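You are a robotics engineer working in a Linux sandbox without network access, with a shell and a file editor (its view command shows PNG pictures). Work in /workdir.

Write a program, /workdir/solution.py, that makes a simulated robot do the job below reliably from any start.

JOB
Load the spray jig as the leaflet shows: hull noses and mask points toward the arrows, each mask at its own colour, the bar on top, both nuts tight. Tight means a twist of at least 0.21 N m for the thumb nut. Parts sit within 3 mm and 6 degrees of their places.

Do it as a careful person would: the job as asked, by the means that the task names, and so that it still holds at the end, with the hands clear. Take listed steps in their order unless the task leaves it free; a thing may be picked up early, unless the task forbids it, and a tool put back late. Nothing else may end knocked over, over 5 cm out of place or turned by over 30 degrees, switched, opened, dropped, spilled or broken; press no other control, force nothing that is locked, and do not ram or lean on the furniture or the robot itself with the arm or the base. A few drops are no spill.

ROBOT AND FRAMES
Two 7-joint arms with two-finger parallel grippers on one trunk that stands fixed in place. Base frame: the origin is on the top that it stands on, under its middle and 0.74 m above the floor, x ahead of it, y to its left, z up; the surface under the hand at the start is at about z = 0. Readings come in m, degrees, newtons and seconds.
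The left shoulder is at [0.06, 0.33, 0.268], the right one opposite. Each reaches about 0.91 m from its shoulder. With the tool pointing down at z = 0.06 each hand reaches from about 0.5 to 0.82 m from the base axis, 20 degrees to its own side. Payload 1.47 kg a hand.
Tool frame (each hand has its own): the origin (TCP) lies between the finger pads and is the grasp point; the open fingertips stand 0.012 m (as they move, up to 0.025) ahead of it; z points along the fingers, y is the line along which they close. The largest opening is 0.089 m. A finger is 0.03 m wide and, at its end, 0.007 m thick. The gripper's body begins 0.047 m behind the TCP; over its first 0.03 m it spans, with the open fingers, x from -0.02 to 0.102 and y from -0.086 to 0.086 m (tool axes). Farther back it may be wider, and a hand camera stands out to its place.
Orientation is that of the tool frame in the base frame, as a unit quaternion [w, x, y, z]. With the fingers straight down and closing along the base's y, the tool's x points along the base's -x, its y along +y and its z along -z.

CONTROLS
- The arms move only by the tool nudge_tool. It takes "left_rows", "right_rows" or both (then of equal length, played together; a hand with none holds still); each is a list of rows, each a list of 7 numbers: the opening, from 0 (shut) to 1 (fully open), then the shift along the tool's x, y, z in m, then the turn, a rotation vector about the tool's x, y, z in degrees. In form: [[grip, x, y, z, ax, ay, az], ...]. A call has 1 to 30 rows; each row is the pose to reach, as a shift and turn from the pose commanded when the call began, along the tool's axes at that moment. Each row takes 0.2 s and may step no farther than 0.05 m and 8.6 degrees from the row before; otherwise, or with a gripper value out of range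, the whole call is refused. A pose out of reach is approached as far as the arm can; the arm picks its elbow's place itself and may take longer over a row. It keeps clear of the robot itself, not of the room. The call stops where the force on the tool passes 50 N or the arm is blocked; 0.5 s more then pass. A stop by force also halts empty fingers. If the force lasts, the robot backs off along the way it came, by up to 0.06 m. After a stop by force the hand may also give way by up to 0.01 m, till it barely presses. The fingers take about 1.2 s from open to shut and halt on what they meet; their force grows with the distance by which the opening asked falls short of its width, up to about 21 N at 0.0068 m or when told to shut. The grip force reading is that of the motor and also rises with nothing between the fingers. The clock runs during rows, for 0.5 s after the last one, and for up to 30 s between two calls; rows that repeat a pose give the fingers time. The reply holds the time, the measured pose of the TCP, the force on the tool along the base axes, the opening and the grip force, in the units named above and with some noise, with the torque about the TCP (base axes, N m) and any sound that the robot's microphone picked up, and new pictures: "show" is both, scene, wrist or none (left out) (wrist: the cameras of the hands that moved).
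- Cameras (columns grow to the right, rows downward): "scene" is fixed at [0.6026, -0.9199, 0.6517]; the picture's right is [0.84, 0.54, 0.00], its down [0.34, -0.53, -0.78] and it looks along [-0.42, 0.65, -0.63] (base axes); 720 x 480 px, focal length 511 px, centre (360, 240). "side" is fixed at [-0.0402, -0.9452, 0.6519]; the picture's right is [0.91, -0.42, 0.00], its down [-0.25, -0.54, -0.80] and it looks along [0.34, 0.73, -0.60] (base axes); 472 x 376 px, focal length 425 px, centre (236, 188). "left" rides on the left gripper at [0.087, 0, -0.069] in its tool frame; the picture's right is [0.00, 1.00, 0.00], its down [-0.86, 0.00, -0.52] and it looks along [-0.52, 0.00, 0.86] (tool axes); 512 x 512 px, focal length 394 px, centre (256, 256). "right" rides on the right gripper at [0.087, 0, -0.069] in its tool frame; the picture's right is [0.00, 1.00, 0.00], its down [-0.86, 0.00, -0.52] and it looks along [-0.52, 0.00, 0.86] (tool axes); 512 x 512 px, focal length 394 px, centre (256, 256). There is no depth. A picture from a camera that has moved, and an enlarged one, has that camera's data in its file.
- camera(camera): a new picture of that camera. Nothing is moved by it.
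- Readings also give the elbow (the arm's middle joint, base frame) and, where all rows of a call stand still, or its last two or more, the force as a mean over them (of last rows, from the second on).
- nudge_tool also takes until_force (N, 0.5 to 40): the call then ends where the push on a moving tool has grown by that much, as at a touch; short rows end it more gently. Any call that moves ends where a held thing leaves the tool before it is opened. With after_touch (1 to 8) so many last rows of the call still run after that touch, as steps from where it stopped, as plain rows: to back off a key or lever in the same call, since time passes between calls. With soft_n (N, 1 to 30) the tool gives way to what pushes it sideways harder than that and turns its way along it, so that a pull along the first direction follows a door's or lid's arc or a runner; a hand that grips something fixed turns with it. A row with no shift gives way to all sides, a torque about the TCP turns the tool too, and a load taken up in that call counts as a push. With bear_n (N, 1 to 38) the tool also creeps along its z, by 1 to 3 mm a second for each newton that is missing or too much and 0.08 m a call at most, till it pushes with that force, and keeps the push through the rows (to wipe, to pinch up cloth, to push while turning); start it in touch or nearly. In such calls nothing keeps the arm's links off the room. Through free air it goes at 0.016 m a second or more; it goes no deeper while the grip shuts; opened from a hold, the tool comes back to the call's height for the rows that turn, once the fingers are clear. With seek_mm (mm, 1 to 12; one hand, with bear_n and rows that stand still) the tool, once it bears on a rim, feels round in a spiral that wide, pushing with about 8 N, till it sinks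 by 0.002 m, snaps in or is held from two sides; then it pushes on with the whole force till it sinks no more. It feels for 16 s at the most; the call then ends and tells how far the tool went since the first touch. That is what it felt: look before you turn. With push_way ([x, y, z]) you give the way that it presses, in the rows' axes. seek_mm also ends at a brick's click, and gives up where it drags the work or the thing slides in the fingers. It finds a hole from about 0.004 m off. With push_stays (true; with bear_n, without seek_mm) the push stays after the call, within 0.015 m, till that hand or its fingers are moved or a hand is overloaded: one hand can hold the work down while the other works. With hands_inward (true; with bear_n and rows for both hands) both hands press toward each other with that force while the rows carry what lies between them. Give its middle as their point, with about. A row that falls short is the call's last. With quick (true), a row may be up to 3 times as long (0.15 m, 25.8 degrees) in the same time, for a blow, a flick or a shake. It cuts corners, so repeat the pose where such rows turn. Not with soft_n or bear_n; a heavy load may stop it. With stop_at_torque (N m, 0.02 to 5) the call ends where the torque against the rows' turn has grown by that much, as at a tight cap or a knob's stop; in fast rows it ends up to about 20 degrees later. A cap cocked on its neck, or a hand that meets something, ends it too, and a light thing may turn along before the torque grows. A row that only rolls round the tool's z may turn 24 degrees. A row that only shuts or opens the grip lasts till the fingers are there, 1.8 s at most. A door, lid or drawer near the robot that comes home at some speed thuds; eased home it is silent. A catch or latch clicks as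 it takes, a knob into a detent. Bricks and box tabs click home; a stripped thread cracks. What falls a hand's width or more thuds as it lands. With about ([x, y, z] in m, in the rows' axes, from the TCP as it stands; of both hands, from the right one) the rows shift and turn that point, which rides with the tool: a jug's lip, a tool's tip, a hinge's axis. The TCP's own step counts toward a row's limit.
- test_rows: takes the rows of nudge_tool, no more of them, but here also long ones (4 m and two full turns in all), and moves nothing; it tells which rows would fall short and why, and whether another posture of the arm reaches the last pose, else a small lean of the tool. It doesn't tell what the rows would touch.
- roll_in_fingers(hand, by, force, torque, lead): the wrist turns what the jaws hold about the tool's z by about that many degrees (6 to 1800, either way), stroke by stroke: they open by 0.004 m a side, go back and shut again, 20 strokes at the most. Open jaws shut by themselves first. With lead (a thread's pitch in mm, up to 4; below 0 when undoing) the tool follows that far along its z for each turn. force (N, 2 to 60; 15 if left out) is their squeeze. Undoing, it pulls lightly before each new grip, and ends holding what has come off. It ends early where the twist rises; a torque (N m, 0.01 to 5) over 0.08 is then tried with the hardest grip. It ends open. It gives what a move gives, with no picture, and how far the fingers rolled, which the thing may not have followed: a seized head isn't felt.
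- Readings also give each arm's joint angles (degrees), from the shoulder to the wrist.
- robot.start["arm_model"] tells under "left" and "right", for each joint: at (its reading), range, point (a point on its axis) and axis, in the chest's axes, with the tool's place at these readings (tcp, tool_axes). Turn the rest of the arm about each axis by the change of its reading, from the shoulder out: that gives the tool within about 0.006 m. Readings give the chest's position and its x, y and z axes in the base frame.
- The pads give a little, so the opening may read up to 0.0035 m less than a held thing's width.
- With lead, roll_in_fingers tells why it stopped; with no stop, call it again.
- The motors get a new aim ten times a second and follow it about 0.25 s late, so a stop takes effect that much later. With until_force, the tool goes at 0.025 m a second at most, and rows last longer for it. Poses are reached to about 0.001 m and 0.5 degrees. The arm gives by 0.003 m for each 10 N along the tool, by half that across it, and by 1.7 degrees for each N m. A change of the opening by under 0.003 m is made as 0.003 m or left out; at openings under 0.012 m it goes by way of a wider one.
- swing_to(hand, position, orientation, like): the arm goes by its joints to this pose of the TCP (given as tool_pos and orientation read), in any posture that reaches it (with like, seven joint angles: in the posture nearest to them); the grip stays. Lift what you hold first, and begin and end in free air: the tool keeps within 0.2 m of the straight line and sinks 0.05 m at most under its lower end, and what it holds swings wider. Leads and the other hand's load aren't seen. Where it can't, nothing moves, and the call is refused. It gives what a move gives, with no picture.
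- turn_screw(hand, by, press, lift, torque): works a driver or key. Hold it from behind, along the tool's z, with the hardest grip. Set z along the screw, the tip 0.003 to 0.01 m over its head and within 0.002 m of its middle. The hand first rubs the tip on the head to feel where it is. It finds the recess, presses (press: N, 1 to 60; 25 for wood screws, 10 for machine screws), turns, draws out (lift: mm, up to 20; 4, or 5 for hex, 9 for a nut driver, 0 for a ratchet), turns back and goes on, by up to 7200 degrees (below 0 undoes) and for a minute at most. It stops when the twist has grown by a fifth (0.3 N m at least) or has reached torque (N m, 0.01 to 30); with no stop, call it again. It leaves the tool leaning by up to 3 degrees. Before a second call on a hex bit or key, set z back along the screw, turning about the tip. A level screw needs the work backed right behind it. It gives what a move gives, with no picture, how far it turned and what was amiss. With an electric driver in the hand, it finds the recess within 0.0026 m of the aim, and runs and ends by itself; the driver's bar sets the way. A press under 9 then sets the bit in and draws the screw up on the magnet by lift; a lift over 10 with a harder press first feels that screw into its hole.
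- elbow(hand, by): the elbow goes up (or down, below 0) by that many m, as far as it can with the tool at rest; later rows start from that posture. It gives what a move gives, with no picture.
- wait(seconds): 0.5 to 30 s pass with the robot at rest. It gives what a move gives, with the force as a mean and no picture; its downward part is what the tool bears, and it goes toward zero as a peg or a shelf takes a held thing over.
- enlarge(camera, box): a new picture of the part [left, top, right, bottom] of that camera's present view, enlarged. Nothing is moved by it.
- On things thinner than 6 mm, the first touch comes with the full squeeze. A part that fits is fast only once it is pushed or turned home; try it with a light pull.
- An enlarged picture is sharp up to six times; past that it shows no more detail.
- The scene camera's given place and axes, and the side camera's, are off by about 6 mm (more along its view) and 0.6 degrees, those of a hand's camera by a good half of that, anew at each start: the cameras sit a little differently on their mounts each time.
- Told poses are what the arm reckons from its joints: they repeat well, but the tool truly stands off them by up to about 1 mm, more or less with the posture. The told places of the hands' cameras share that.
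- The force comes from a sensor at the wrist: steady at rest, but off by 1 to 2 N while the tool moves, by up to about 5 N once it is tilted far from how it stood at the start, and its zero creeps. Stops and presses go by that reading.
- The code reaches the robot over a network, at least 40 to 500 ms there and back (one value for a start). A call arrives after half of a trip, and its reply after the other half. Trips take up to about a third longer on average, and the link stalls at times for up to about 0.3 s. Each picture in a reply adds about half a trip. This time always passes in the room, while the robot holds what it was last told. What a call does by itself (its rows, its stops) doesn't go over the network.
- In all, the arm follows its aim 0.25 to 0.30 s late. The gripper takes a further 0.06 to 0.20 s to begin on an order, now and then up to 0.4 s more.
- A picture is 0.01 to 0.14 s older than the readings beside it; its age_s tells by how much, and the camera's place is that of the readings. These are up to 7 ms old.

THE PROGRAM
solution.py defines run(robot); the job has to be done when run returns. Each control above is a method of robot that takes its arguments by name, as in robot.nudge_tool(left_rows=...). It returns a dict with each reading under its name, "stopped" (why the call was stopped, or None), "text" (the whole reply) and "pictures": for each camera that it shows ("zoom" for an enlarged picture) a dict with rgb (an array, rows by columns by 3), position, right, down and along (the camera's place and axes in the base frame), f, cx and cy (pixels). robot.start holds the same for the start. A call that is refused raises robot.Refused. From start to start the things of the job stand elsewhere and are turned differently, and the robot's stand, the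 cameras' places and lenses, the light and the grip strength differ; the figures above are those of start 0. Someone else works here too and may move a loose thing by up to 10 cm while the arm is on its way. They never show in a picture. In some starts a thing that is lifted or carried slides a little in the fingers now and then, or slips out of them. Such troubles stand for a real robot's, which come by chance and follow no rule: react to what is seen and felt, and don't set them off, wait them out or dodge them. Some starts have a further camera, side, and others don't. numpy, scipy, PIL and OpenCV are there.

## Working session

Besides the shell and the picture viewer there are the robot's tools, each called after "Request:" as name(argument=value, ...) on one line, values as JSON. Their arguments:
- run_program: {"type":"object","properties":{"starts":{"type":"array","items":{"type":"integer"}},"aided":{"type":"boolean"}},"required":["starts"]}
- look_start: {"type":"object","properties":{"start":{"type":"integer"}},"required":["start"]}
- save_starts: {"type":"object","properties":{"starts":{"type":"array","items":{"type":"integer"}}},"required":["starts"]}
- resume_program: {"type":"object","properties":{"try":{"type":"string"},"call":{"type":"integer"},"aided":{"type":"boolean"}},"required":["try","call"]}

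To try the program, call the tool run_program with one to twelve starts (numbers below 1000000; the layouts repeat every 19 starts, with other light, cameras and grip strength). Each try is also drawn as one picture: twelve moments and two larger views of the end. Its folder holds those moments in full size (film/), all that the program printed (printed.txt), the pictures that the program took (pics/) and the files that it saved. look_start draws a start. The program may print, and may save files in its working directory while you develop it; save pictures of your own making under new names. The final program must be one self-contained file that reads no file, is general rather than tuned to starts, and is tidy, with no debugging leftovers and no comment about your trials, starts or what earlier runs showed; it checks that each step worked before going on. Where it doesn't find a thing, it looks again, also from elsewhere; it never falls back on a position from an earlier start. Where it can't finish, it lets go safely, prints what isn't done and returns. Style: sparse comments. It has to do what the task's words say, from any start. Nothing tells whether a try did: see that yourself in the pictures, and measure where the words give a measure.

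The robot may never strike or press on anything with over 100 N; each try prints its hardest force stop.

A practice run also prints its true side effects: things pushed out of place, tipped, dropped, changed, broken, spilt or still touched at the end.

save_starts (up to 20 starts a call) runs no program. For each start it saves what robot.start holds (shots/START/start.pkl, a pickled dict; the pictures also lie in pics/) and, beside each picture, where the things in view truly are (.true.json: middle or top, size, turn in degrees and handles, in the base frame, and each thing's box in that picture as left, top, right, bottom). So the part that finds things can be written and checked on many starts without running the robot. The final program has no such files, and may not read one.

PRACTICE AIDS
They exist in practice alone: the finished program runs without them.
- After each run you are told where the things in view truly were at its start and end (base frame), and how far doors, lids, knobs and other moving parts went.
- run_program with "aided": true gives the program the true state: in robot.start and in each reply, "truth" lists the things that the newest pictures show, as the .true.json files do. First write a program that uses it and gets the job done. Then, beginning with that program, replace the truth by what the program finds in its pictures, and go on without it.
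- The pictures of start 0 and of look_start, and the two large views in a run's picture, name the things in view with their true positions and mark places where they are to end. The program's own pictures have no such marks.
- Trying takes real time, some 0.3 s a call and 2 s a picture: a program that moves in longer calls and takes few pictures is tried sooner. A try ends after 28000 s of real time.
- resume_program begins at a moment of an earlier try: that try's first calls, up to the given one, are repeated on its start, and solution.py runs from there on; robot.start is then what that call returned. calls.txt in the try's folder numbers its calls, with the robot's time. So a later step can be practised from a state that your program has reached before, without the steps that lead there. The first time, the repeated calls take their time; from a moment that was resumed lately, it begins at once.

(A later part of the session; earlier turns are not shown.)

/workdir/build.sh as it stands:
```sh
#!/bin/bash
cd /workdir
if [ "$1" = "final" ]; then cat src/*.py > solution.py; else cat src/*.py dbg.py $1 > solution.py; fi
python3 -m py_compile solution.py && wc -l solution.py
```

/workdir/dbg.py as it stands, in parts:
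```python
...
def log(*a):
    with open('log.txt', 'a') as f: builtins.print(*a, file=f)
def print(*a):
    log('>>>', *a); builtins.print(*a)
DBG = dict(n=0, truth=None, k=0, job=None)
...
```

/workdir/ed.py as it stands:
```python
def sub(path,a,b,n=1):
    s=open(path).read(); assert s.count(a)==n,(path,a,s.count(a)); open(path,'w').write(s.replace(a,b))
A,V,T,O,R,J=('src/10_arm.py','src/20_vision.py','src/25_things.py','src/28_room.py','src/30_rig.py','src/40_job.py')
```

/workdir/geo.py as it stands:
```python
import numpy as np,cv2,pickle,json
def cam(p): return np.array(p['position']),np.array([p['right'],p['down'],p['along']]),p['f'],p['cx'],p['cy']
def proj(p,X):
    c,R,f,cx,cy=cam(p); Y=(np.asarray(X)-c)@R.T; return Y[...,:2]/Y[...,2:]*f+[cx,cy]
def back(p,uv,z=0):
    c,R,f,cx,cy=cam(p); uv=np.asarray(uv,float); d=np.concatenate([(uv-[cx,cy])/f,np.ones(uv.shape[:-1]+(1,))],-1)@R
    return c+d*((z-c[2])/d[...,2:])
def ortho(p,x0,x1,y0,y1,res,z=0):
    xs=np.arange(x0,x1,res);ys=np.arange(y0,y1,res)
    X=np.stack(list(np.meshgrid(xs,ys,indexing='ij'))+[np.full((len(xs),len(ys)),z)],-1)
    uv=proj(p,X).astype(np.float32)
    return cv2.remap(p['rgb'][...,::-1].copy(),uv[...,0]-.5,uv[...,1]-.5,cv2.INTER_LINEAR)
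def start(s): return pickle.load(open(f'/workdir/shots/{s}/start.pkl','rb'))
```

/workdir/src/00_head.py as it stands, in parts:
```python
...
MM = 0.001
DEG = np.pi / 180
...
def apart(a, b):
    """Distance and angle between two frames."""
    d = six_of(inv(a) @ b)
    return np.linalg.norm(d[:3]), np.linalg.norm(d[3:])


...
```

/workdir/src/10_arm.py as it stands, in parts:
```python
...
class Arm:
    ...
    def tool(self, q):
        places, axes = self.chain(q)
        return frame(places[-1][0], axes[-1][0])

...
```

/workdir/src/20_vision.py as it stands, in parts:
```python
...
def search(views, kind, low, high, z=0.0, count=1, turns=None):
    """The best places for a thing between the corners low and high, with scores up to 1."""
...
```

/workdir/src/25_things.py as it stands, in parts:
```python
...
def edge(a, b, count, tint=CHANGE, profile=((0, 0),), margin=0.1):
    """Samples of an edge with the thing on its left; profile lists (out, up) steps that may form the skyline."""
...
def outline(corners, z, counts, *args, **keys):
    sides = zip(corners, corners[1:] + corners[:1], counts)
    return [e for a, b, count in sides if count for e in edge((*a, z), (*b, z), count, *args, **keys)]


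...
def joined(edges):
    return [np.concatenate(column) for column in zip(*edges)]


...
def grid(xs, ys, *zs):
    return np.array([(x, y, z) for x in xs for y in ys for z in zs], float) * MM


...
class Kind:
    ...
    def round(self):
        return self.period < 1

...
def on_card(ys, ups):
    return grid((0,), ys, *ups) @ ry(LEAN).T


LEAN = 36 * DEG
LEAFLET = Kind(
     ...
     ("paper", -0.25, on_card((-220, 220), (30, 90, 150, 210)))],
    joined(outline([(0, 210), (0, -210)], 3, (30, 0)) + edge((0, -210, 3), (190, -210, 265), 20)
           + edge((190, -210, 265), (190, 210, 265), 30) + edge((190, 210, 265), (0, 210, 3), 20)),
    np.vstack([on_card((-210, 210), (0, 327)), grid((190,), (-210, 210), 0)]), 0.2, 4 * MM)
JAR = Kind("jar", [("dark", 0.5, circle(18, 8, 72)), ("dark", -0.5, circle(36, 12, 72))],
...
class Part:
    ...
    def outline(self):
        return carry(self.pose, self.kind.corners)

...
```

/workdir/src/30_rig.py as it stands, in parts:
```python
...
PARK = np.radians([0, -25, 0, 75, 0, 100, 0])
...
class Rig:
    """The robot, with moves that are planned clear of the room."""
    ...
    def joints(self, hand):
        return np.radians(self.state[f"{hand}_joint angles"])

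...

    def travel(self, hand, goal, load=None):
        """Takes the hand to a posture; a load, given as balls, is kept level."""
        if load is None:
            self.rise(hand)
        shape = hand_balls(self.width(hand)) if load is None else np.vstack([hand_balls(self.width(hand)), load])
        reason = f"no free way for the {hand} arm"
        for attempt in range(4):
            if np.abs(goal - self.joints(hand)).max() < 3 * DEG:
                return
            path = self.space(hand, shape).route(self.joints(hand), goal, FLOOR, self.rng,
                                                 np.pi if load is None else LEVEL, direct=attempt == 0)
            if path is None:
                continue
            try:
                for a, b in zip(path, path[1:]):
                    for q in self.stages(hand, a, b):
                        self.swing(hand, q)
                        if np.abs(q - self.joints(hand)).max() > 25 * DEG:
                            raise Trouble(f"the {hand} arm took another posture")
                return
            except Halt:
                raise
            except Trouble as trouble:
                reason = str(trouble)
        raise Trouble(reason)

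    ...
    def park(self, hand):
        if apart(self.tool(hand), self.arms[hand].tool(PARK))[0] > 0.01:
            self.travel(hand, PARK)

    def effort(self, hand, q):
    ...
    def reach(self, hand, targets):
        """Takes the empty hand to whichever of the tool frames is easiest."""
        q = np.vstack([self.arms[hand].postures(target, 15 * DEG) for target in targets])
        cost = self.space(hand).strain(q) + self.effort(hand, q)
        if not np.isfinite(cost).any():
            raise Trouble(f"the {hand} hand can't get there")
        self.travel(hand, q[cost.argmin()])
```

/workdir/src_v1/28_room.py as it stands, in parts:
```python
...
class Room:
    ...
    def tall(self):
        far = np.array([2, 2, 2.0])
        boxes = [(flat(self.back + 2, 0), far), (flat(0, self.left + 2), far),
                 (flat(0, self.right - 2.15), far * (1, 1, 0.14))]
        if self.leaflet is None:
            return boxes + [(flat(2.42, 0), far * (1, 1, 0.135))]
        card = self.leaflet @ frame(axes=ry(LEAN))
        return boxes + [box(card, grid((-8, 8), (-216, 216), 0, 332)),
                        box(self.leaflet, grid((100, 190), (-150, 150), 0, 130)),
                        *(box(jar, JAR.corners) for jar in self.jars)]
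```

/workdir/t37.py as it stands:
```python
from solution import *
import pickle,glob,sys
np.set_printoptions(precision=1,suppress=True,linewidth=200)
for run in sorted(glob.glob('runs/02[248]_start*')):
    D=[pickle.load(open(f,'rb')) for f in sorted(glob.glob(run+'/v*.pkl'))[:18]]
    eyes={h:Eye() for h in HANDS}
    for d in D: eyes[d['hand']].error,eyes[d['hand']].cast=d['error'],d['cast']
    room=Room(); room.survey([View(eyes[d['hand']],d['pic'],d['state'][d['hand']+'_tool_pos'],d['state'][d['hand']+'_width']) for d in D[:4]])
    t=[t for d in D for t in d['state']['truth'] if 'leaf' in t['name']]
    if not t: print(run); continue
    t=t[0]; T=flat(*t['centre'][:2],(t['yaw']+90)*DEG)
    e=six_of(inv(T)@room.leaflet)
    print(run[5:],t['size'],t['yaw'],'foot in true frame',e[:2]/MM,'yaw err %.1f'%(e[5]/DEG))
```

View /workdir/v/a.png

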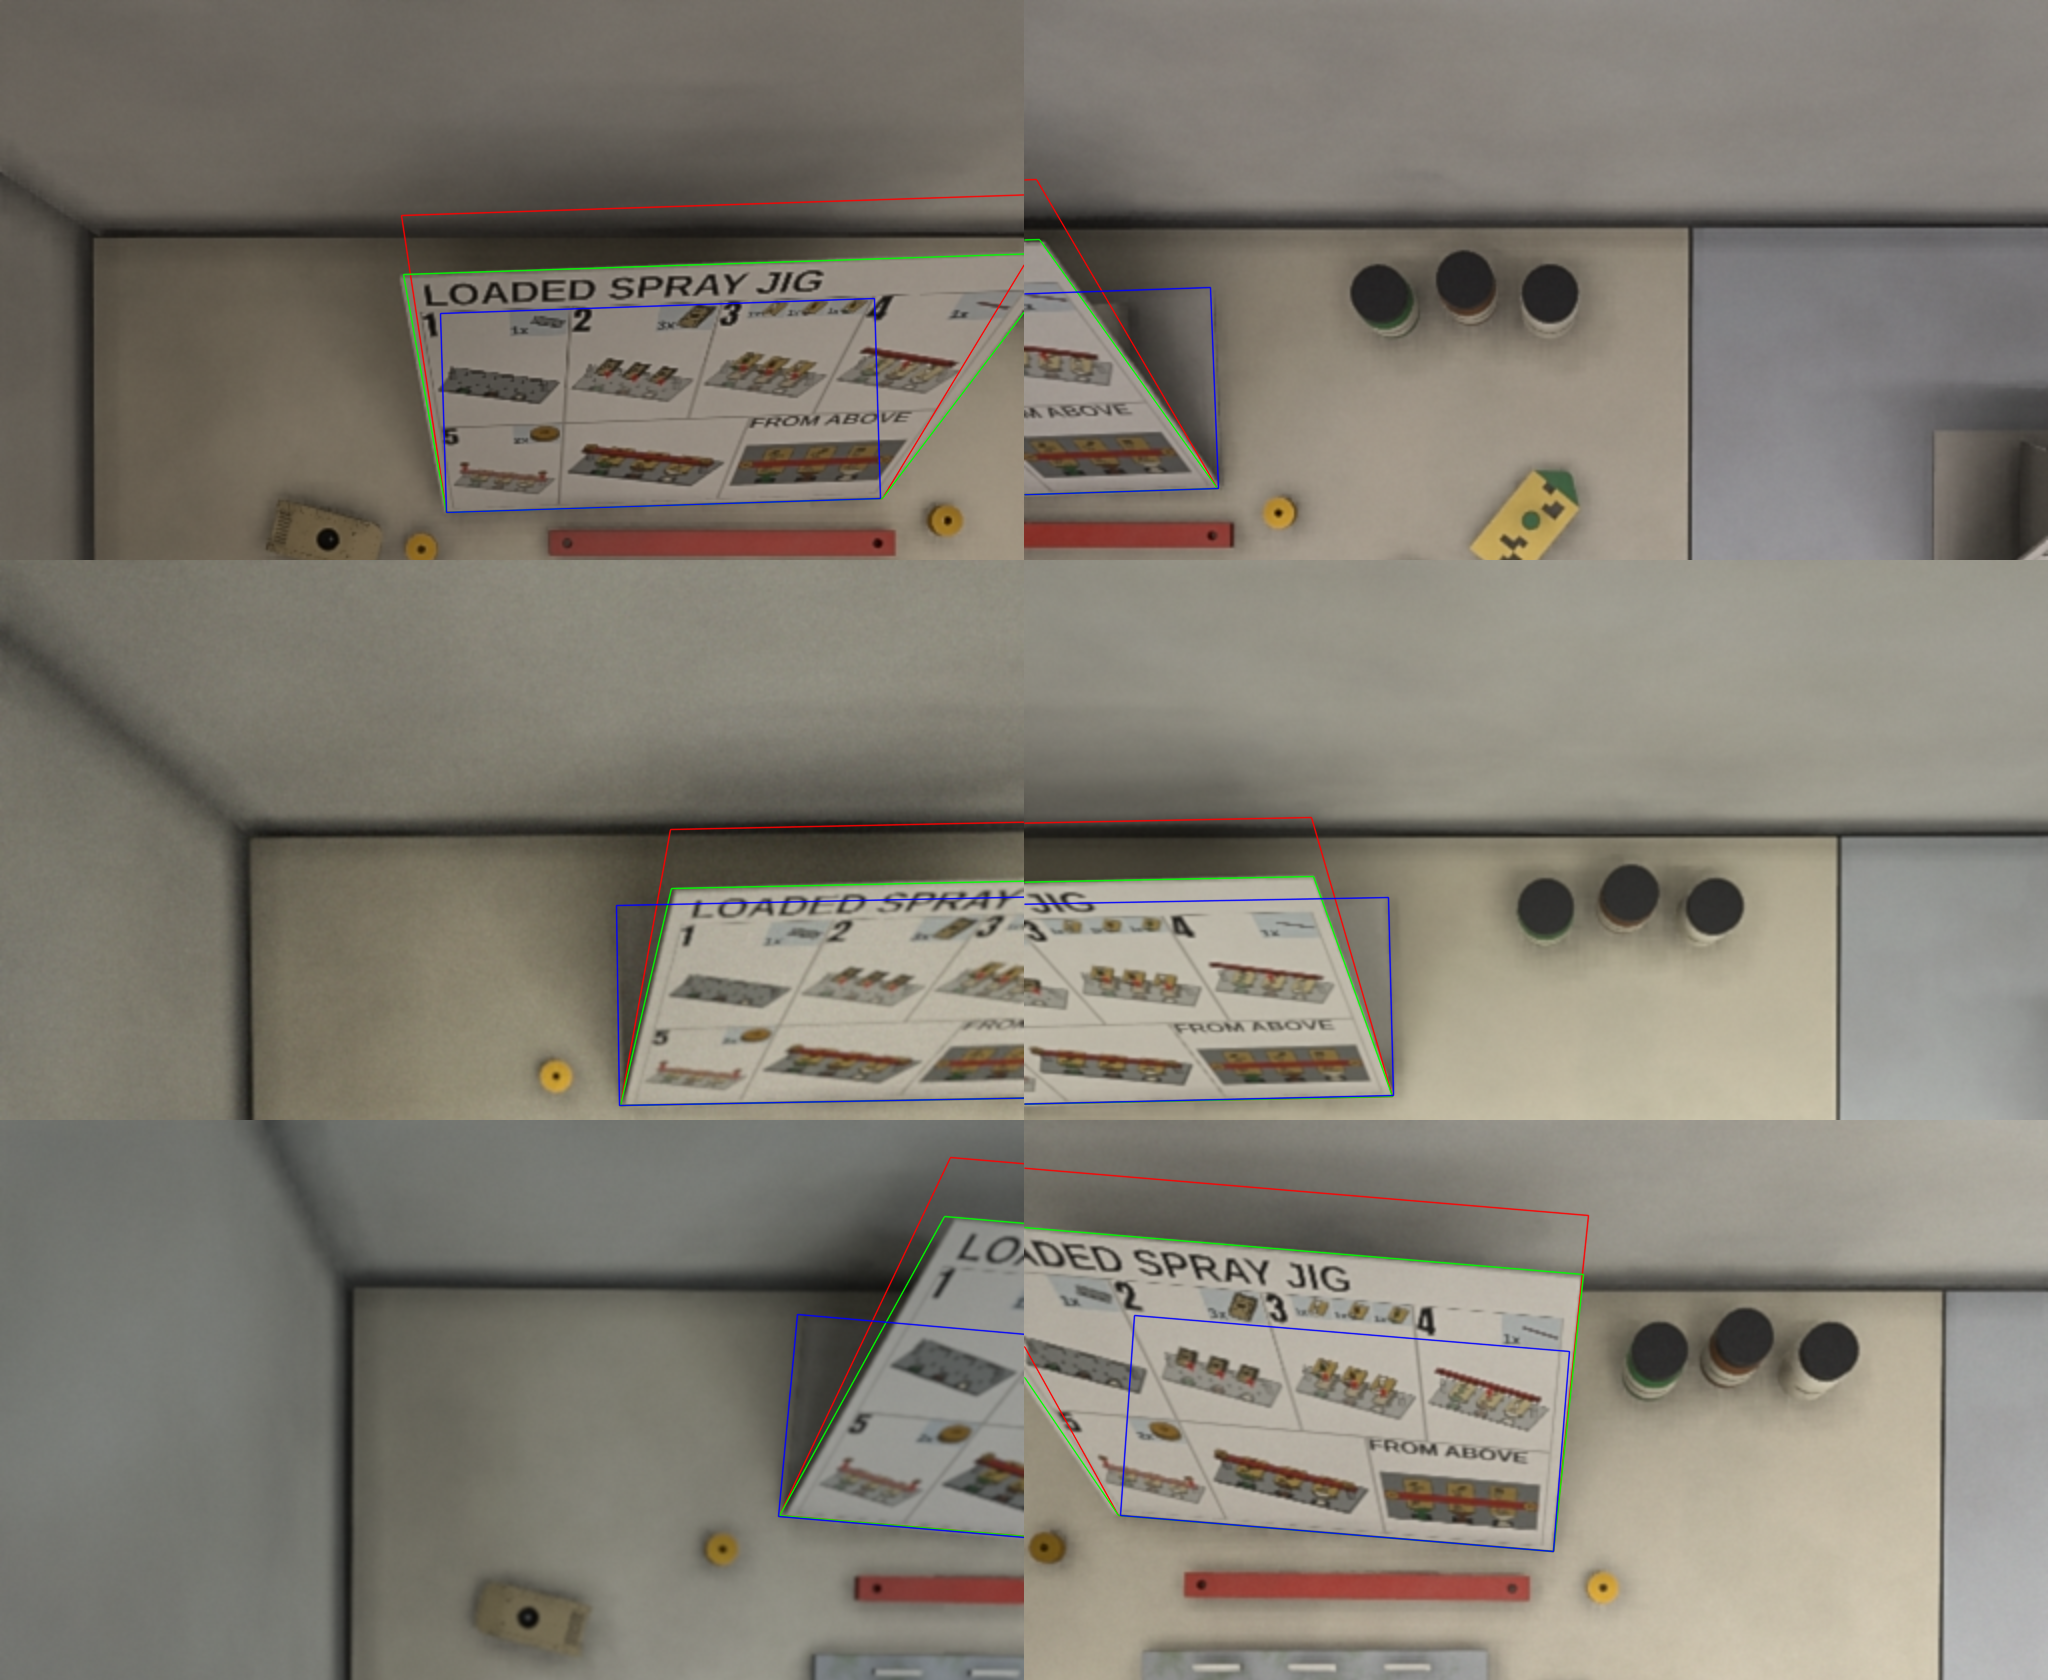

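```bash
cd /workdir && python3 - <<'E'
from ed import *
sub(T,'LEAN = 36 * DEG','LEAN = 30 * DEG')
sub(T,'''    joined(outline([(0, 210), (0, -210)], 3, (30, 0)) + edge((0, -210, 3), (190, -210, 265), 20)
           + edge((190, -210, 265), (190, 210, 265), 30) + edge((190, 210, 265), (0, 210, 3), 20)),
    np.vstack([on_card((-210, 210), (0, 327)), grid((190,), (-210, 210), 0)]), 0.2, 4 * MM)''','''    joined(outline([(0, 210), (0, -210)], 3, (30, 0)) + edge((0, -210, 3), (153, -210, 265), 20)
           + edge((153, -210, 265), (153, 210, 265), 30) + edge((153, 210, 265), (0, 210, 3), 20)),
    np.vstack([on_card((-210, 210), (0, 306)), grid((193,), (-210, 210), 0)]), 0.2, 4 * MM)''')
sub(O,'grid((-8, 8), (-216, 216), 0, 332)','grid((-6, 10), (-216, 216), 0, 312)')
sub(O,'grid((100, 190), (-150, 150), 0, 130)','grid((100, 193), (-150, 150), 0, 150)')
E
./build.sh final; export OMP_NUM_THREADS=1 OPENBLAS_NUM_THREADS=1; python3 t37.py; cat t16.py; cat lib.py
```

```text
1727 solution.py
022_start59 [0.42, 0.193, 0.265] -93.0 foot in true frame [-97.4   0.7] yaw err 0.1
022_start65 [0.42, 0.193, 0.265] -90.0 foot in true frame [-94.2   0. ] yaw err 0.5
022_start66 [0.42, 0.193, 0.265] -89.0 foot in true frame [-92.8   2.1] yaw err 0.0
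024_start57 [0.42, 0.193, 0.265] -86.0 foot in true frame [-97.3  -0.3] yaw err 0.2
024_start58 [0.42, 0.193, 0.265] -90.0 foot in true frame [-97.   -0.1] yaw err 0.4
024_start60 [0.42, 0.193, 0.265] -88.0 foot in true frame [-96.4   2.4] yaw err -0.2
024_start61 [0.42, 0.193, 0.265] -88.0 foot in true frame [-98.    2.1] yaw err -1.1
024_start68 [0.42, 0.193, 0.265] -90.0 foot in true frame [-96.8  -1.3] yaw err 0.2
024_start69 [0.42, 0.193, 0.265] -83.0 foot in true frame [-96.5  -0.7] yaw err -0.2
024_start70 [0.42, 0.193, 0.265] -99.0 foot in true frame [-97.   -1.1] yaw err 0.1
024_start71 [0.42, 0.193, 0.265] -90.0 foot in true frame [-97.5   1.2] yaw err -0.3
024_start72 [0.42, 0.193, 0.265] -86.0 foot in true frame [-97.2  -1.3] yaw err 1.4
024_start73 [0.42, 0.193, 0.265] -90.0 foot in true frame [-96.4  -0.2] yaw err -0.3
024_start74 [0.42, 0.193, 0.265] -86.0 foot in true frame [-98.5   2.9] yaw err -0.6
024_start75 [0.42, 0.193, 0.265] -90.0 foot in true frame [-97.4   2. ] yaw err -0.4
028_start78 [0.42, 0.193, 0.265] -93.0 foot in true frame [-98.1   0.5] yaw err -0.1
028_start81 [0.42, 0.193, 0.265] -95.0 foot in true frame [-96.8   1.8] yaw err -0.2
028_start82 [0.42, 0.193, 0.265] -89.0 foot in true frame [-97.4   0.3] yaw err 0.0
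028_start83 [0.42, 0.193, 0.265] -95.0 foot in true frame [-96.8  -1.2] yaw err 0.4
028_start85 [0.42, 0.193, 0.265] -89.0 foot in true frame [-94.8  -3.6] yaw err 0.6
028_start86 [0.42, 0.193, 0.265] -90.0 foot in true frame [-96.1   0.1] yaw err 0.2
028_start90 [0.42, 0.193, 0.265] -90.0 foot in true frame [-95.9  -0.6] yaw err -0.0
028_start93 [0.42, 0.193, 0.265] -86.0 foot in true frame [-97.1   0.7] yaw err -0.2
from lib import *
import geo
class R: pass
def overview(i,job):
    L,d=layout(i); V=[]
    for h in HANDS:
        for k in '01':
            raw,st,_=pickle.load(open(d+h+k+'.pkl','rb')); V.append(View(job.eyes[h],raw,st[h+'_tool_pos'],st[h+'_width']))
    return L,V,st
def setup(i):
    r=R(); r.start=geo.start(i); job=Job(r); L,V,st=overview(i,job); job.rig.state=st
    job.overview=lambda:V; job.take_stock(job.survey(0)); return job,L
if __name__=='__main__':
  jit=float(sys.argv[2]); rng=np.random.default_rng(int(sys.argv[3]) if len(sys.argv)>3 else 5)
  for i in range(int(sys.argv[1]),19,2):
    job,L=setup(i); s=f'{i} '; t0=time.time()
    job.nest_of={m.name:y for m,y in zip(MASKS.values(),NESTS)}
    if any(p.pose is None for p in job.parts): print(i,'MISSING',[p.kind.name for p in job.parts if p.pose is None]); continue
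    for p in sorted(job.hulls,key=job.urgency)+list(job.masks.values())+[job.bar]+job.nuts:
        seats=job.seats(p)
        if jit and p is not job.bar:
            P0=p.pose
            for _ in range(50):
                p.pose=P0@flat(0,0,an:=rng.uniform(0,7))@flat(jit,0,-an+rng.uniform(-.5,.5)*(p.kind is not NUT))
                pts=np.c_[p.outline(),np.zeros(8)][None]; 
                if box_gap(pts,job.room.tall()+job.clutter(p)+[box(job.jig,JIG.corners)])[0]>.02 and job.urgency(p)[2]>.13 and p.pose[0,3]>.04 and p.pose[1,3]>job.room.right+.06: break
            else: p.pose=P0
        t1=time.time()
        pl=job.plan(p,[job.jig@x for x in seats])
        if pl is None:
            pl=job.plan(p,job.clearings(p)); s+=f'{p.kind.name[0]}:'+('RELAY ' if pl else f'FAIL{p.pose[:2,3]} '); p.seat=seats[0]; p.pose=job.jig@p.seat; continue
        s+=f'{p.kind.name[0]}:{pl.hand[0]}{pl.cost:.0f}'+('p' if abs(pl.grip[2,0])>.1 else '')+(f'x{pl.grip[0,3]/MM:.0f}' if p.kind is HULL else '')+' '
        p.seat=seats[pl.goal]; p.pose=job.jig@p.seat
        if p.kind is NUT: pl=job.rolling_stand(p); s+=f'R{pl.hand[0]}{pl.cost:.0f} '
    print(s,f'{time.time()-t0:.0f}s',flush=True)
import glob,pickle,json,time,sys
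for f in sorted(glob.glob('/workdir/src/*.py')): exec(compile(open(f).read(),f,'exec'))
from lay import layout
from mont import mont
np.set_printoptions(precision=2,suppress=True,linewidth=200)
def pose(t): return flat(*t['centre'][:2],(t['yaw']-90)*DEG)
def true0(i):
    out=[]
    for f in glob.glob(f"/workdir/shots/{i}/pics/*.true.json"): out+=json.load(open(f))["things"]
    return out
def true_pose(t):
    n=t['name']; P=pose(t); P[2,3]=t['foot_top_z'][0]
    if n=='spray jig': return P@flat(-.005,0)
    if 'cast' in n: return P@flat(.004,0)
    if 'bar' in n: return P@flat(0,0,np.pi/2)
    if 'leaf' in n: return P@flat(.0965,0,np.pi)
    return P
def draw(v,kind,P,z=1,im=None,col=(255,0,255)):
    if im is None:
        im=v.rgb[...,::-1].astype(np.uint8).copy(); im[v.shown<.5]=im[v.shown<.5]*.5+(60,0,0); im=cv2.resize(im,None,fx=z,fy=z,interpolation=cv2.INTER_CUBIC)
    pts=kind.edges[0][:,0] if len(kind.edges) else kind.spots[0][2]
    for q in v.pixels(carry(P,pts)): cv2.circle(im,tuple(int(a) for a in (q*z-.5)*16),12,col,-1,cv2.LINE_AA,4)
    return im
```

```bash
cd /workdir && export OMP_NUM_THREADS=1 OPENBLAS_NUM_THREADS=1; (timeout 560 python3 t16.py 0 0 > o0.txt 2>&1 & timeout 560 python3 t16.py 1 0 > o1.txt 2>&1; wait); cat o0.txt o1.txt | sort -n
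```

```text
0 h:r6x-14 h:r7x-14 h:r7x-14 g:r5 b:r8 w:r4 b:l2 n:r4 Rr1 n:l4 Rl1  10s
1 h:l7px-14 h:l6x-14 h:l8x14 g:l7 b:l3 w:r4 b:r3 n:l4 Rr1 n:r3 Rr1  10s
2 h:l6x-14 h:r6x-14 h:l6x-14 g:RELAY b:r3 w:l4 b:r5 n:l4 Rr1 n:r5 Rr4  17s
3 h:l10px-14 h:l7x-14 h:l5x-14 g:r5 b:l4 w:l4 b:r5 n:l4 Rr1 n:r6 Rr1  12s
4 h:l4x-14 h:l6x-14 h:l6x-14 g:l6 b:l3 w:l4 b:r3 n:l4 Rl1 n:l5 Rl1  7s
5 h:r4x-14 h:r5x-14 h:l9x-14 g:r7 b:r4 w:r3 b:r3 n:r4 Rr1 n:l3 Rl1  7s
6 h:l10x-14 h:l5x-14 h:l8x-14 g:r5 b:l3 w:l3 b:l3 n:l4 Rl1 n:l5 Rl1  11s
7 h:l4x-14 h:l7x-14 h:l5x-14 g:l5 b:r2 w:l3 b:l4 n:l3 Rl1 n:l5 Rl1  8s
8 h:l5x-14 h:l7x-14 h:l7x-14 g:r8 b:l3 w:l6 b:l4 n:l3 Rr1 n:l4 Rr1  10s
9 h:r8x14 h:l15x-14 h:l11x-30 g:r11 b:l3 w:r11 b:r3 n:l4 Rl1 n:l5 Rr1  13s
10 h:l5x-14 h:l8x-14 h:l5x-14 g:r3 b:l3 w:r5 b:l4 n:r4 Rr1 n:r3 Rr1  8s
11 h:l8px-14 h:l4x-14 h:l6x-14 g:r5 b:l3 w:r3 b:l6 n:l3 Rl1 n:l6 Rl2  8s
12 h:l8px-14 h:l3x-14 h:l5x-14 g:r5 b:r4 w:r3 b:l3 n:l4 Rl1 n:r7 Rl1  9s
13 h:l4x-14 h:l7x-14 h:l5x-14 g:r7 b:l3 w:l4 b:l3 n:l4 Rr1 n:r4 Rr1  9s
14 h:l12x-14 h:l7x-14 h:l8x-30 g:r5 b:r4 w:r3 b:r4 n:l3 Rl1 n:r7 Rr3  12s
15 h:r7x-14 h:l6x-14 h:l7x-14 g:l9 b:r3 w:r15 b:r3 n:l4 Rr1 n:r5 Rr1  10s
16 h:l8px-14 h:l3x-14 h:l6x-14 g:r5 b:l4 w:l3 b:l3 n:l4 Rl1 n:l6 Rl1  8s
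17 h:l7x-14 h:l7x-14 h:l11x-30 g:l8 b:r3 w:l3 b:r4 n:l7 Rl2 n:l4 Rl1  10s
18 h:l12px-14 h:l3x-14 h:l5x-14 g:r6 b:r3 w:r4 b:r2 n:l4 Rl1 n:r4 Rr1  7s
```

```bash
cd /workdir && for f in runs/02[248]_start*/log.txt; do grep -H -E "held thing left|shifted in|slipped" $f | grep -v ">>> load: stopped" | while read l; do n=$(echo "$l" | grep -o '#[0-9]*' | head -1); echo "$(echo $l | cut -c6-80) :: $(grep -A0 -E '^#[0-9]+ t=[0-9]+ (take|convey|insert|put_down)' $f | awk -v n=${n#\#} '{k=substr($1,2)+0; if (k<n) last=$0} END{print last}')"; done; done; grep -h "see_held" runs/02[248]_start*/log.txt | python3 -c "
import sys,re
for l in sys.stdin:
    m=re.search(r'moved \[(.*?)\] \[(.*?)\]',l)
    if m:
        a=[float(x) for x in m.group(1).split()]; b=[float(x) for x in m.group(2).split()]
        if max(map(abs,a))>3 or max(map(abs,b))>4: print(l.strip()[:100])
"
```

```text
022_start59/log.txt: #219 t=427 swing_to: heard: thud | stopped (right hand :: --
024_start57/log.txt: #54 t=103 nudge_tool: stopped in row 6 (right hand): t :: --
024_start57/log.txt: #225 t=364 nudge_tool: stopped in row 5 (right hand):  :: --
024_start57/log.txt: #249 t=401 nudge_tool: stopped in row 5 (right hand):  :: --
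024_start60/log.txt: #90 t=163 nudge_tool: stopped in row 2 (left hand): th :: --
024_start60/log.txt: #135 t=256 nudge_tool: stopped in row 4 (right hand):  :: --
024_start74/log.txt: #78 t=160 nudge_tool: stopped in row 5 (left hand): th :: --
024_start74/log.txt: #116 t=234 nudge_tool: stopped in row 1 (left hand): t :: --
024_start74/log.txt: #188 t=382 nudge_tool: stopped in row 5 (left hand): t :: --
024_start74/log.txt: #238 t=477 nudge_tool: stopped in row 6 (left hand): t :: --
024_start74/log.txt: #263 t=527 nudge_tool: stopped in row 6 (left hand): t :: --
024_start74/log.txt: #485 t=1069 nudge_tool: stopped in row 5 (left hand):  :: --
024_start75/log.txt:>>> load: the hull has shifted in the fingers :: 
028_start78/log.txt: #188 t=332 swing_to: heard: thud | stopped (left hand) :: --
028_start83/log.txt: #109 t=196 nudge_tool: stopped in row 1 (left hand): t :: --
028_start83/log.txt:>>> load: the hull has shifted in the fingers :: 
028_start83/log.txt: #187 t=324 nudge_tool: stopped in row 5 (left hand): t :: --
028_start83/log.txt: #345 t=736 nudge_tool: stopped in row 6 (left hand): t :: --
028_start85/log.txt: #314 t=540 nudge_tool: stopped in row 5 (left hand): t :: --
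028_start85/log.txt: #344 t=588 nudge_tool: stopped in row 6 (right hand):  :: --
v030 see_held hull 0.92/1 moved [-0.3  0.1 -4.1] [0. 2. 0.] err [ 0.1 -0.6  2.5] [0.  2.1 0.1]
v035 see_held green mask 0.76/12 moved [ 0.4 -1.9  0.1] [-4.6 -0.3 -1.3] err [ 0.1 -1.9  3.5] [-4.5 
v030 see_held hull 0.93/1 moved [-1.2  0.1 -5.1] [-0.   4.6  0.1] err [-1.1  0.3  4.9] [ 0.2  4.4 -0
v041 see_held white mask 0.98/1 moved [ 0.   0.4 -3.5] [-0.7  0.   0.7] err [-0.8  0.1  0.5] [-0.7 -
v048 see_held green mask 0.59/24 moved [ 0.  -0.5 -2.9] [-1.  -0.1  5.5] err [ 0.1 -0.2  0.6] [-1.5 
v072 see_held bar 0.86/12 moved [ 0.   0.  -3.1] [-0.  -0.1 -0.1] err [-0.6  0.4 -1.1] [  0.2  -0.3 
v048 see_held green mask 0.88/12 moved [-0.2 -0.2 -4. ] [ 0.4 -0.4 -0.2] err [-1.   1.2  0.3] [ 0.1 
v020 see_held hull 0.90/12 moved [-1.4 -0.2 -3.4] [ 0.1  5.1 -0.1] err [-1.4  0.2  4. ] [-0.8  3.1  
v064 see_held green mask 0.97/1 moved [-0.   0.2 -2.5] [ 0.2 -0.1  4.3] err [-0.1  0.4 -0.3] [-0.1 -
v024 see_held hull 0.89/4 moved [-1.5 -0.  -6.6] [-0.  -0.5 -0.1] err [-1.3 -0.   0.9] [-0.  -0.9 -0
```

```bash
cd /workdir && python3 - <<'E'
from ed import *
sub(R,'''    def travel(self, hand, goal, load=None):
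        """Takes the hand to a posture; a load, given as balls, is kept level."""
''','''    def travel(self, hand, goal, load=None, any_posture=False):
        """Takes the hand to a posture; a load, given as balls, is kept level."""
''')
sub(R,'''        for attempt in range(4):
            if np.abs(goal - self.joints(hand)).max() < 3 * DEG:
                return
            path''','''        for attempt in range(5):
            there = np.all(np.less(apart(self.tool(hand), self.arms[hand].tool(goal)), (4 * MM, 2 * DEG)))
            if there and (any_posture or np.abs(goal - self.joints(hand)).max() < 3 * DEG):
                return
            path''')
sub(R,'''        if apart(self.tool(hand), self.arms[hand].tool(PARK))[0] > 0.01:
            self.travel(hand, PARK)
''','''        self.travel(hand, PARK, any_posture=True)
''')
sub(R,'''        self.travel(hand, q[cost.argmin()])
''','''        self.travel(hand, q[cost.argmin()], any_posture=True)
''')
open('dbg.py','a').write('''
_swing0 = Rig.swing
def _swing1(self, hand, q):
    a = self.joints(hand)
    try: _swing0(self, hand, q)
    finally:
        if np.abs(q - self.joints(hand)).max() > 10 * DEG: log('   #%d POSTURE %s from %s asked %s got %s' % (DBG['n'], hand, np.degrees(a).round(), np.degrees(q).round(), np.degrees(self.joints(hand)).round()))
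Rig.swing = _swing1
''')
E
./build.sh
```

```text
1820 solution.py
```

```bash
cd /workdir && cat build.sh && ./build.sh && wc -l solution.py && ls && ls src && cat dbg.py
```

```text
#!/bin/bash
cd /workdir
if [ "$1" = "final" ]; then cat src/*.py > solution.py; else cat src/*.py dbg.py $1 > solution.py; fi
python3 -m py_compile solution.py && wc -l solution.py
1820 solution.py
1820 solution.py
__pycache__
base.py
build.sh
caps.py
dbg.py
dev.py
devfit.py
ed.py
explore_base.py
geo.py
kin.py
lay.py
lg.sh
lib.py
main.py
main_mech.py
mont.py
moved.py
o0.txt
o1.txt
pics
runs
shots
solution.py
src
src_v1
start0
summ.py
sup.py
t1.py
t10.py
t11.py
t12.py
t13.py
t14.py
t15.py
t16.py
t17.py
t18.py
t19.py
t2.py
t20.py
t21.py
t22.py
t23.py
t24.py
t25.py
t26.py
t27.py
t28.py
t29.py
t3.py
t30.py
t31.py
t32.py
t33.py
t34.py
t35.py
t36.py
t37.py
t38.py
t4.py
t5.py
t6.py
t7.py
t8.py
t9.py
t_kin.py
tight.py
v
vw.py
x1.py
x_probe.py
x_resume.py
x_touch.py
x_undo.py
00_head.py
10_arm.py
20_vision.py
25_things.py
28_room.py
30_rig.py
40_job.py


# ---------------------------------------------------------------- DEBUG
import pickle, time, functools
np.set_printoptions(precision=1, suppress=True, linewidth=200)
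import builtins
def log(*a):
    with open('log.txt', 'a') as f: builtins.print(*a, file=f)
def print(*a):
    log('>>>', *a); builtins.print(*a)
DBG = dict(n=0, truth=None, k=0, job=None)
def _note(r):
    return ' | '.join(l for l in r['text'].split('\n') if not any(l.startswith(p) for p in('t:','left_','right_','chest','head','left joints','right joints')))
_call = Rig.call
def call(self, name, **a):
    DBG['n'] += 1
    try:
        r = _call(self, name, **a)
    except Trouble as t:
        log('   #%d REFUSED %s' % (DBG['n'], t)); raise
    if r.get('truth'): DBG['truth'] = r['truth']
    n = _note(r).replace('the force on the tool changed by as much as was asked; the commanded pose now lies on the row\'s line, as far along as the tool got', 'touch')
    if n.strip(' |') and not n.startswith('pictures'): log('   #%d t=%.0f %s: %s' % (DBG['n'], self.state['t'], name, n[:260]))
    return r
Rig.call = call
def truth_of(part):
    best = None
    for t in DBG['truth'] or []:
        key = {'hull': 'casting', 'bar': 'clamp bar', 'nut': 'thumb nut', 'upturned nut': 'thumb nut', 'jig': 'spray jig'}.get(part[0], part[0].replace(' ', ' spray '))
        if t['name'].endswith(key) and 'centre' in t:
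            P = flat(*t['centre'][:2], (t['yaw'] - 90) * DEG, t['foot_top_z'][0])
            P = P @ {'jig': flat(-.005, 0), 'hull': flat(.004, 0), 'bar': flat(0, 0, np.pi / 2)}.get(part[0], np.eye(4))
            d = np.linalg.norm((P - part[1])[:3, 3])
            if best is None or d < best[0]: best = (d, P)
    if best is None: return ''
    e = six_of(inv(best[1]) @ part[1])
    return 'err %s %s' % (e[:3] / MM, e[3:] / DEG)
_look = Job.look
def look(self, hand):
    v = _look(self, hand); DBG['k'] += 1
    st = {k: x for k, x in self.rig.state.items() if k != 'pictures'}
    pickle.dump(dict(pic=self.rig.state['pictures'][hand], state=st, hand=hand, error=v.eye.error, cast=v.eye.cast, jig=self.jig, n=DBG['n'],
                     parts=[(p.kind.name, p.pose, p.grip, p.seat) for p in self.parts]), open('v%03d.pkl' % DBG['k'], 'wb'))
    return v
Job.look = look
_fit = fit
def fit(view, edges, guess, *a, **k):
    f = _fit(view, edges, guess, *a, **k)
    DBG.setdefault('sup', []).append(f.support)
    return f
def watched(name, what):
    fn = getattr(Job, name)
    @functools.wraps(fn)
    def w(self, *a, **k):
        DBG['sup'] = []; nm, before = what(self, *a)
        try:
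            return fn(self, *a, **k)
        finally:
            nm, after = what(self, *a)
            mv = '' if before is None or after is None else 'moved %s %s' % (six_of(inv(before) @ after)[:3] / MM, six_of(inv(before) @ after)[3:] / DEG)
            log('      v%03d %s %s %.2f/%d %s %s' % (DBG['k'], name, nm, max(DBG['sup'] or [0]), len(DBG['sup']), mv, '' if after is None else truth_of((nm, after))))
    setattr(Job, name, w)
watched('see_jig', lambda s, v: ('jig', s.jig))
watched('see_stud', lambda s, v, x: ('jig', s.jig))
watched('see_loose', lambda s, v, p: (p.kind.name, p.pose))
watched('see_held', lambda s, v, p: (p.kind.name, v.tool @ inv(p.grip)))
watched('check_seat', lambda s, h, p, x: (p.kind.name, p.pose))
watched('see_nut', lambda s, h, p: (p.kind.name, p.pose))
def traced(cls, name, show=lambda r: ''):
    fn = getattr(cls, name)
    @functools.wraps(fn)
    def w(self, *a, **k):
        rig = self.rig if cls is Job else self
        what = ' '.join(x.kind.name if isinstance(x, Part) else x if isinstance(x, str) else '' for x in a).strip()
        t0 = time.process_time()
        if cls is Job: log('#%d t=%.0f %s %s %s' % (DBG['n'], rig.state['t'], name, what, k or ''))
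        r = fn(self, *a, **k)
        if show(r): log('   #%d %s -> %s (%.1fs)' % (DBG['n'], name, show(r), time.process_time() - t0))
        return r
    setattr(cls, name, w)
for n in ('survey', 'calibrate', 'load', 'take', 'convey', 'insert', 'tighten', 'find', 'relay', 'put_down', 'turn_over'): traced(Job, n)
traced(Job, 'plan', lambda p: p and '%s %.1f grip %s yaw %.0f goal %d' % (p.hand, p.cost, p.grip[:3, 3] / MM, yaw_of(p.grip) / DEG, p.goal))
traced(Rig, 'roll', lambda r: 'left %s right %s' % (np.round(r['left_joint angles']), np.round(r['right_joint angles'])))
traced(Rig, 'seek', lambda r: '%.1f mm' % (r / MM))
traced(Rig, 'feel', lambda r: '%.1f mm' % (r / MM))

_swing0 = Rig.swing
def _swing1(self, hand, q):
    a = self.joints(hand)
    try: _swing0(self, hand, q)
    finally:
        if np.abs(q - self.joints(hand)).max() > 10 * DEG: log('   #%d POSTURE %s from %s asked %s got %s' % (DBG['n'], hand, np.degrees(a).round(), np.degrees(q).round(), np.degrees(self.joints(hand)).round()))
Rig.swing = _swing1
```

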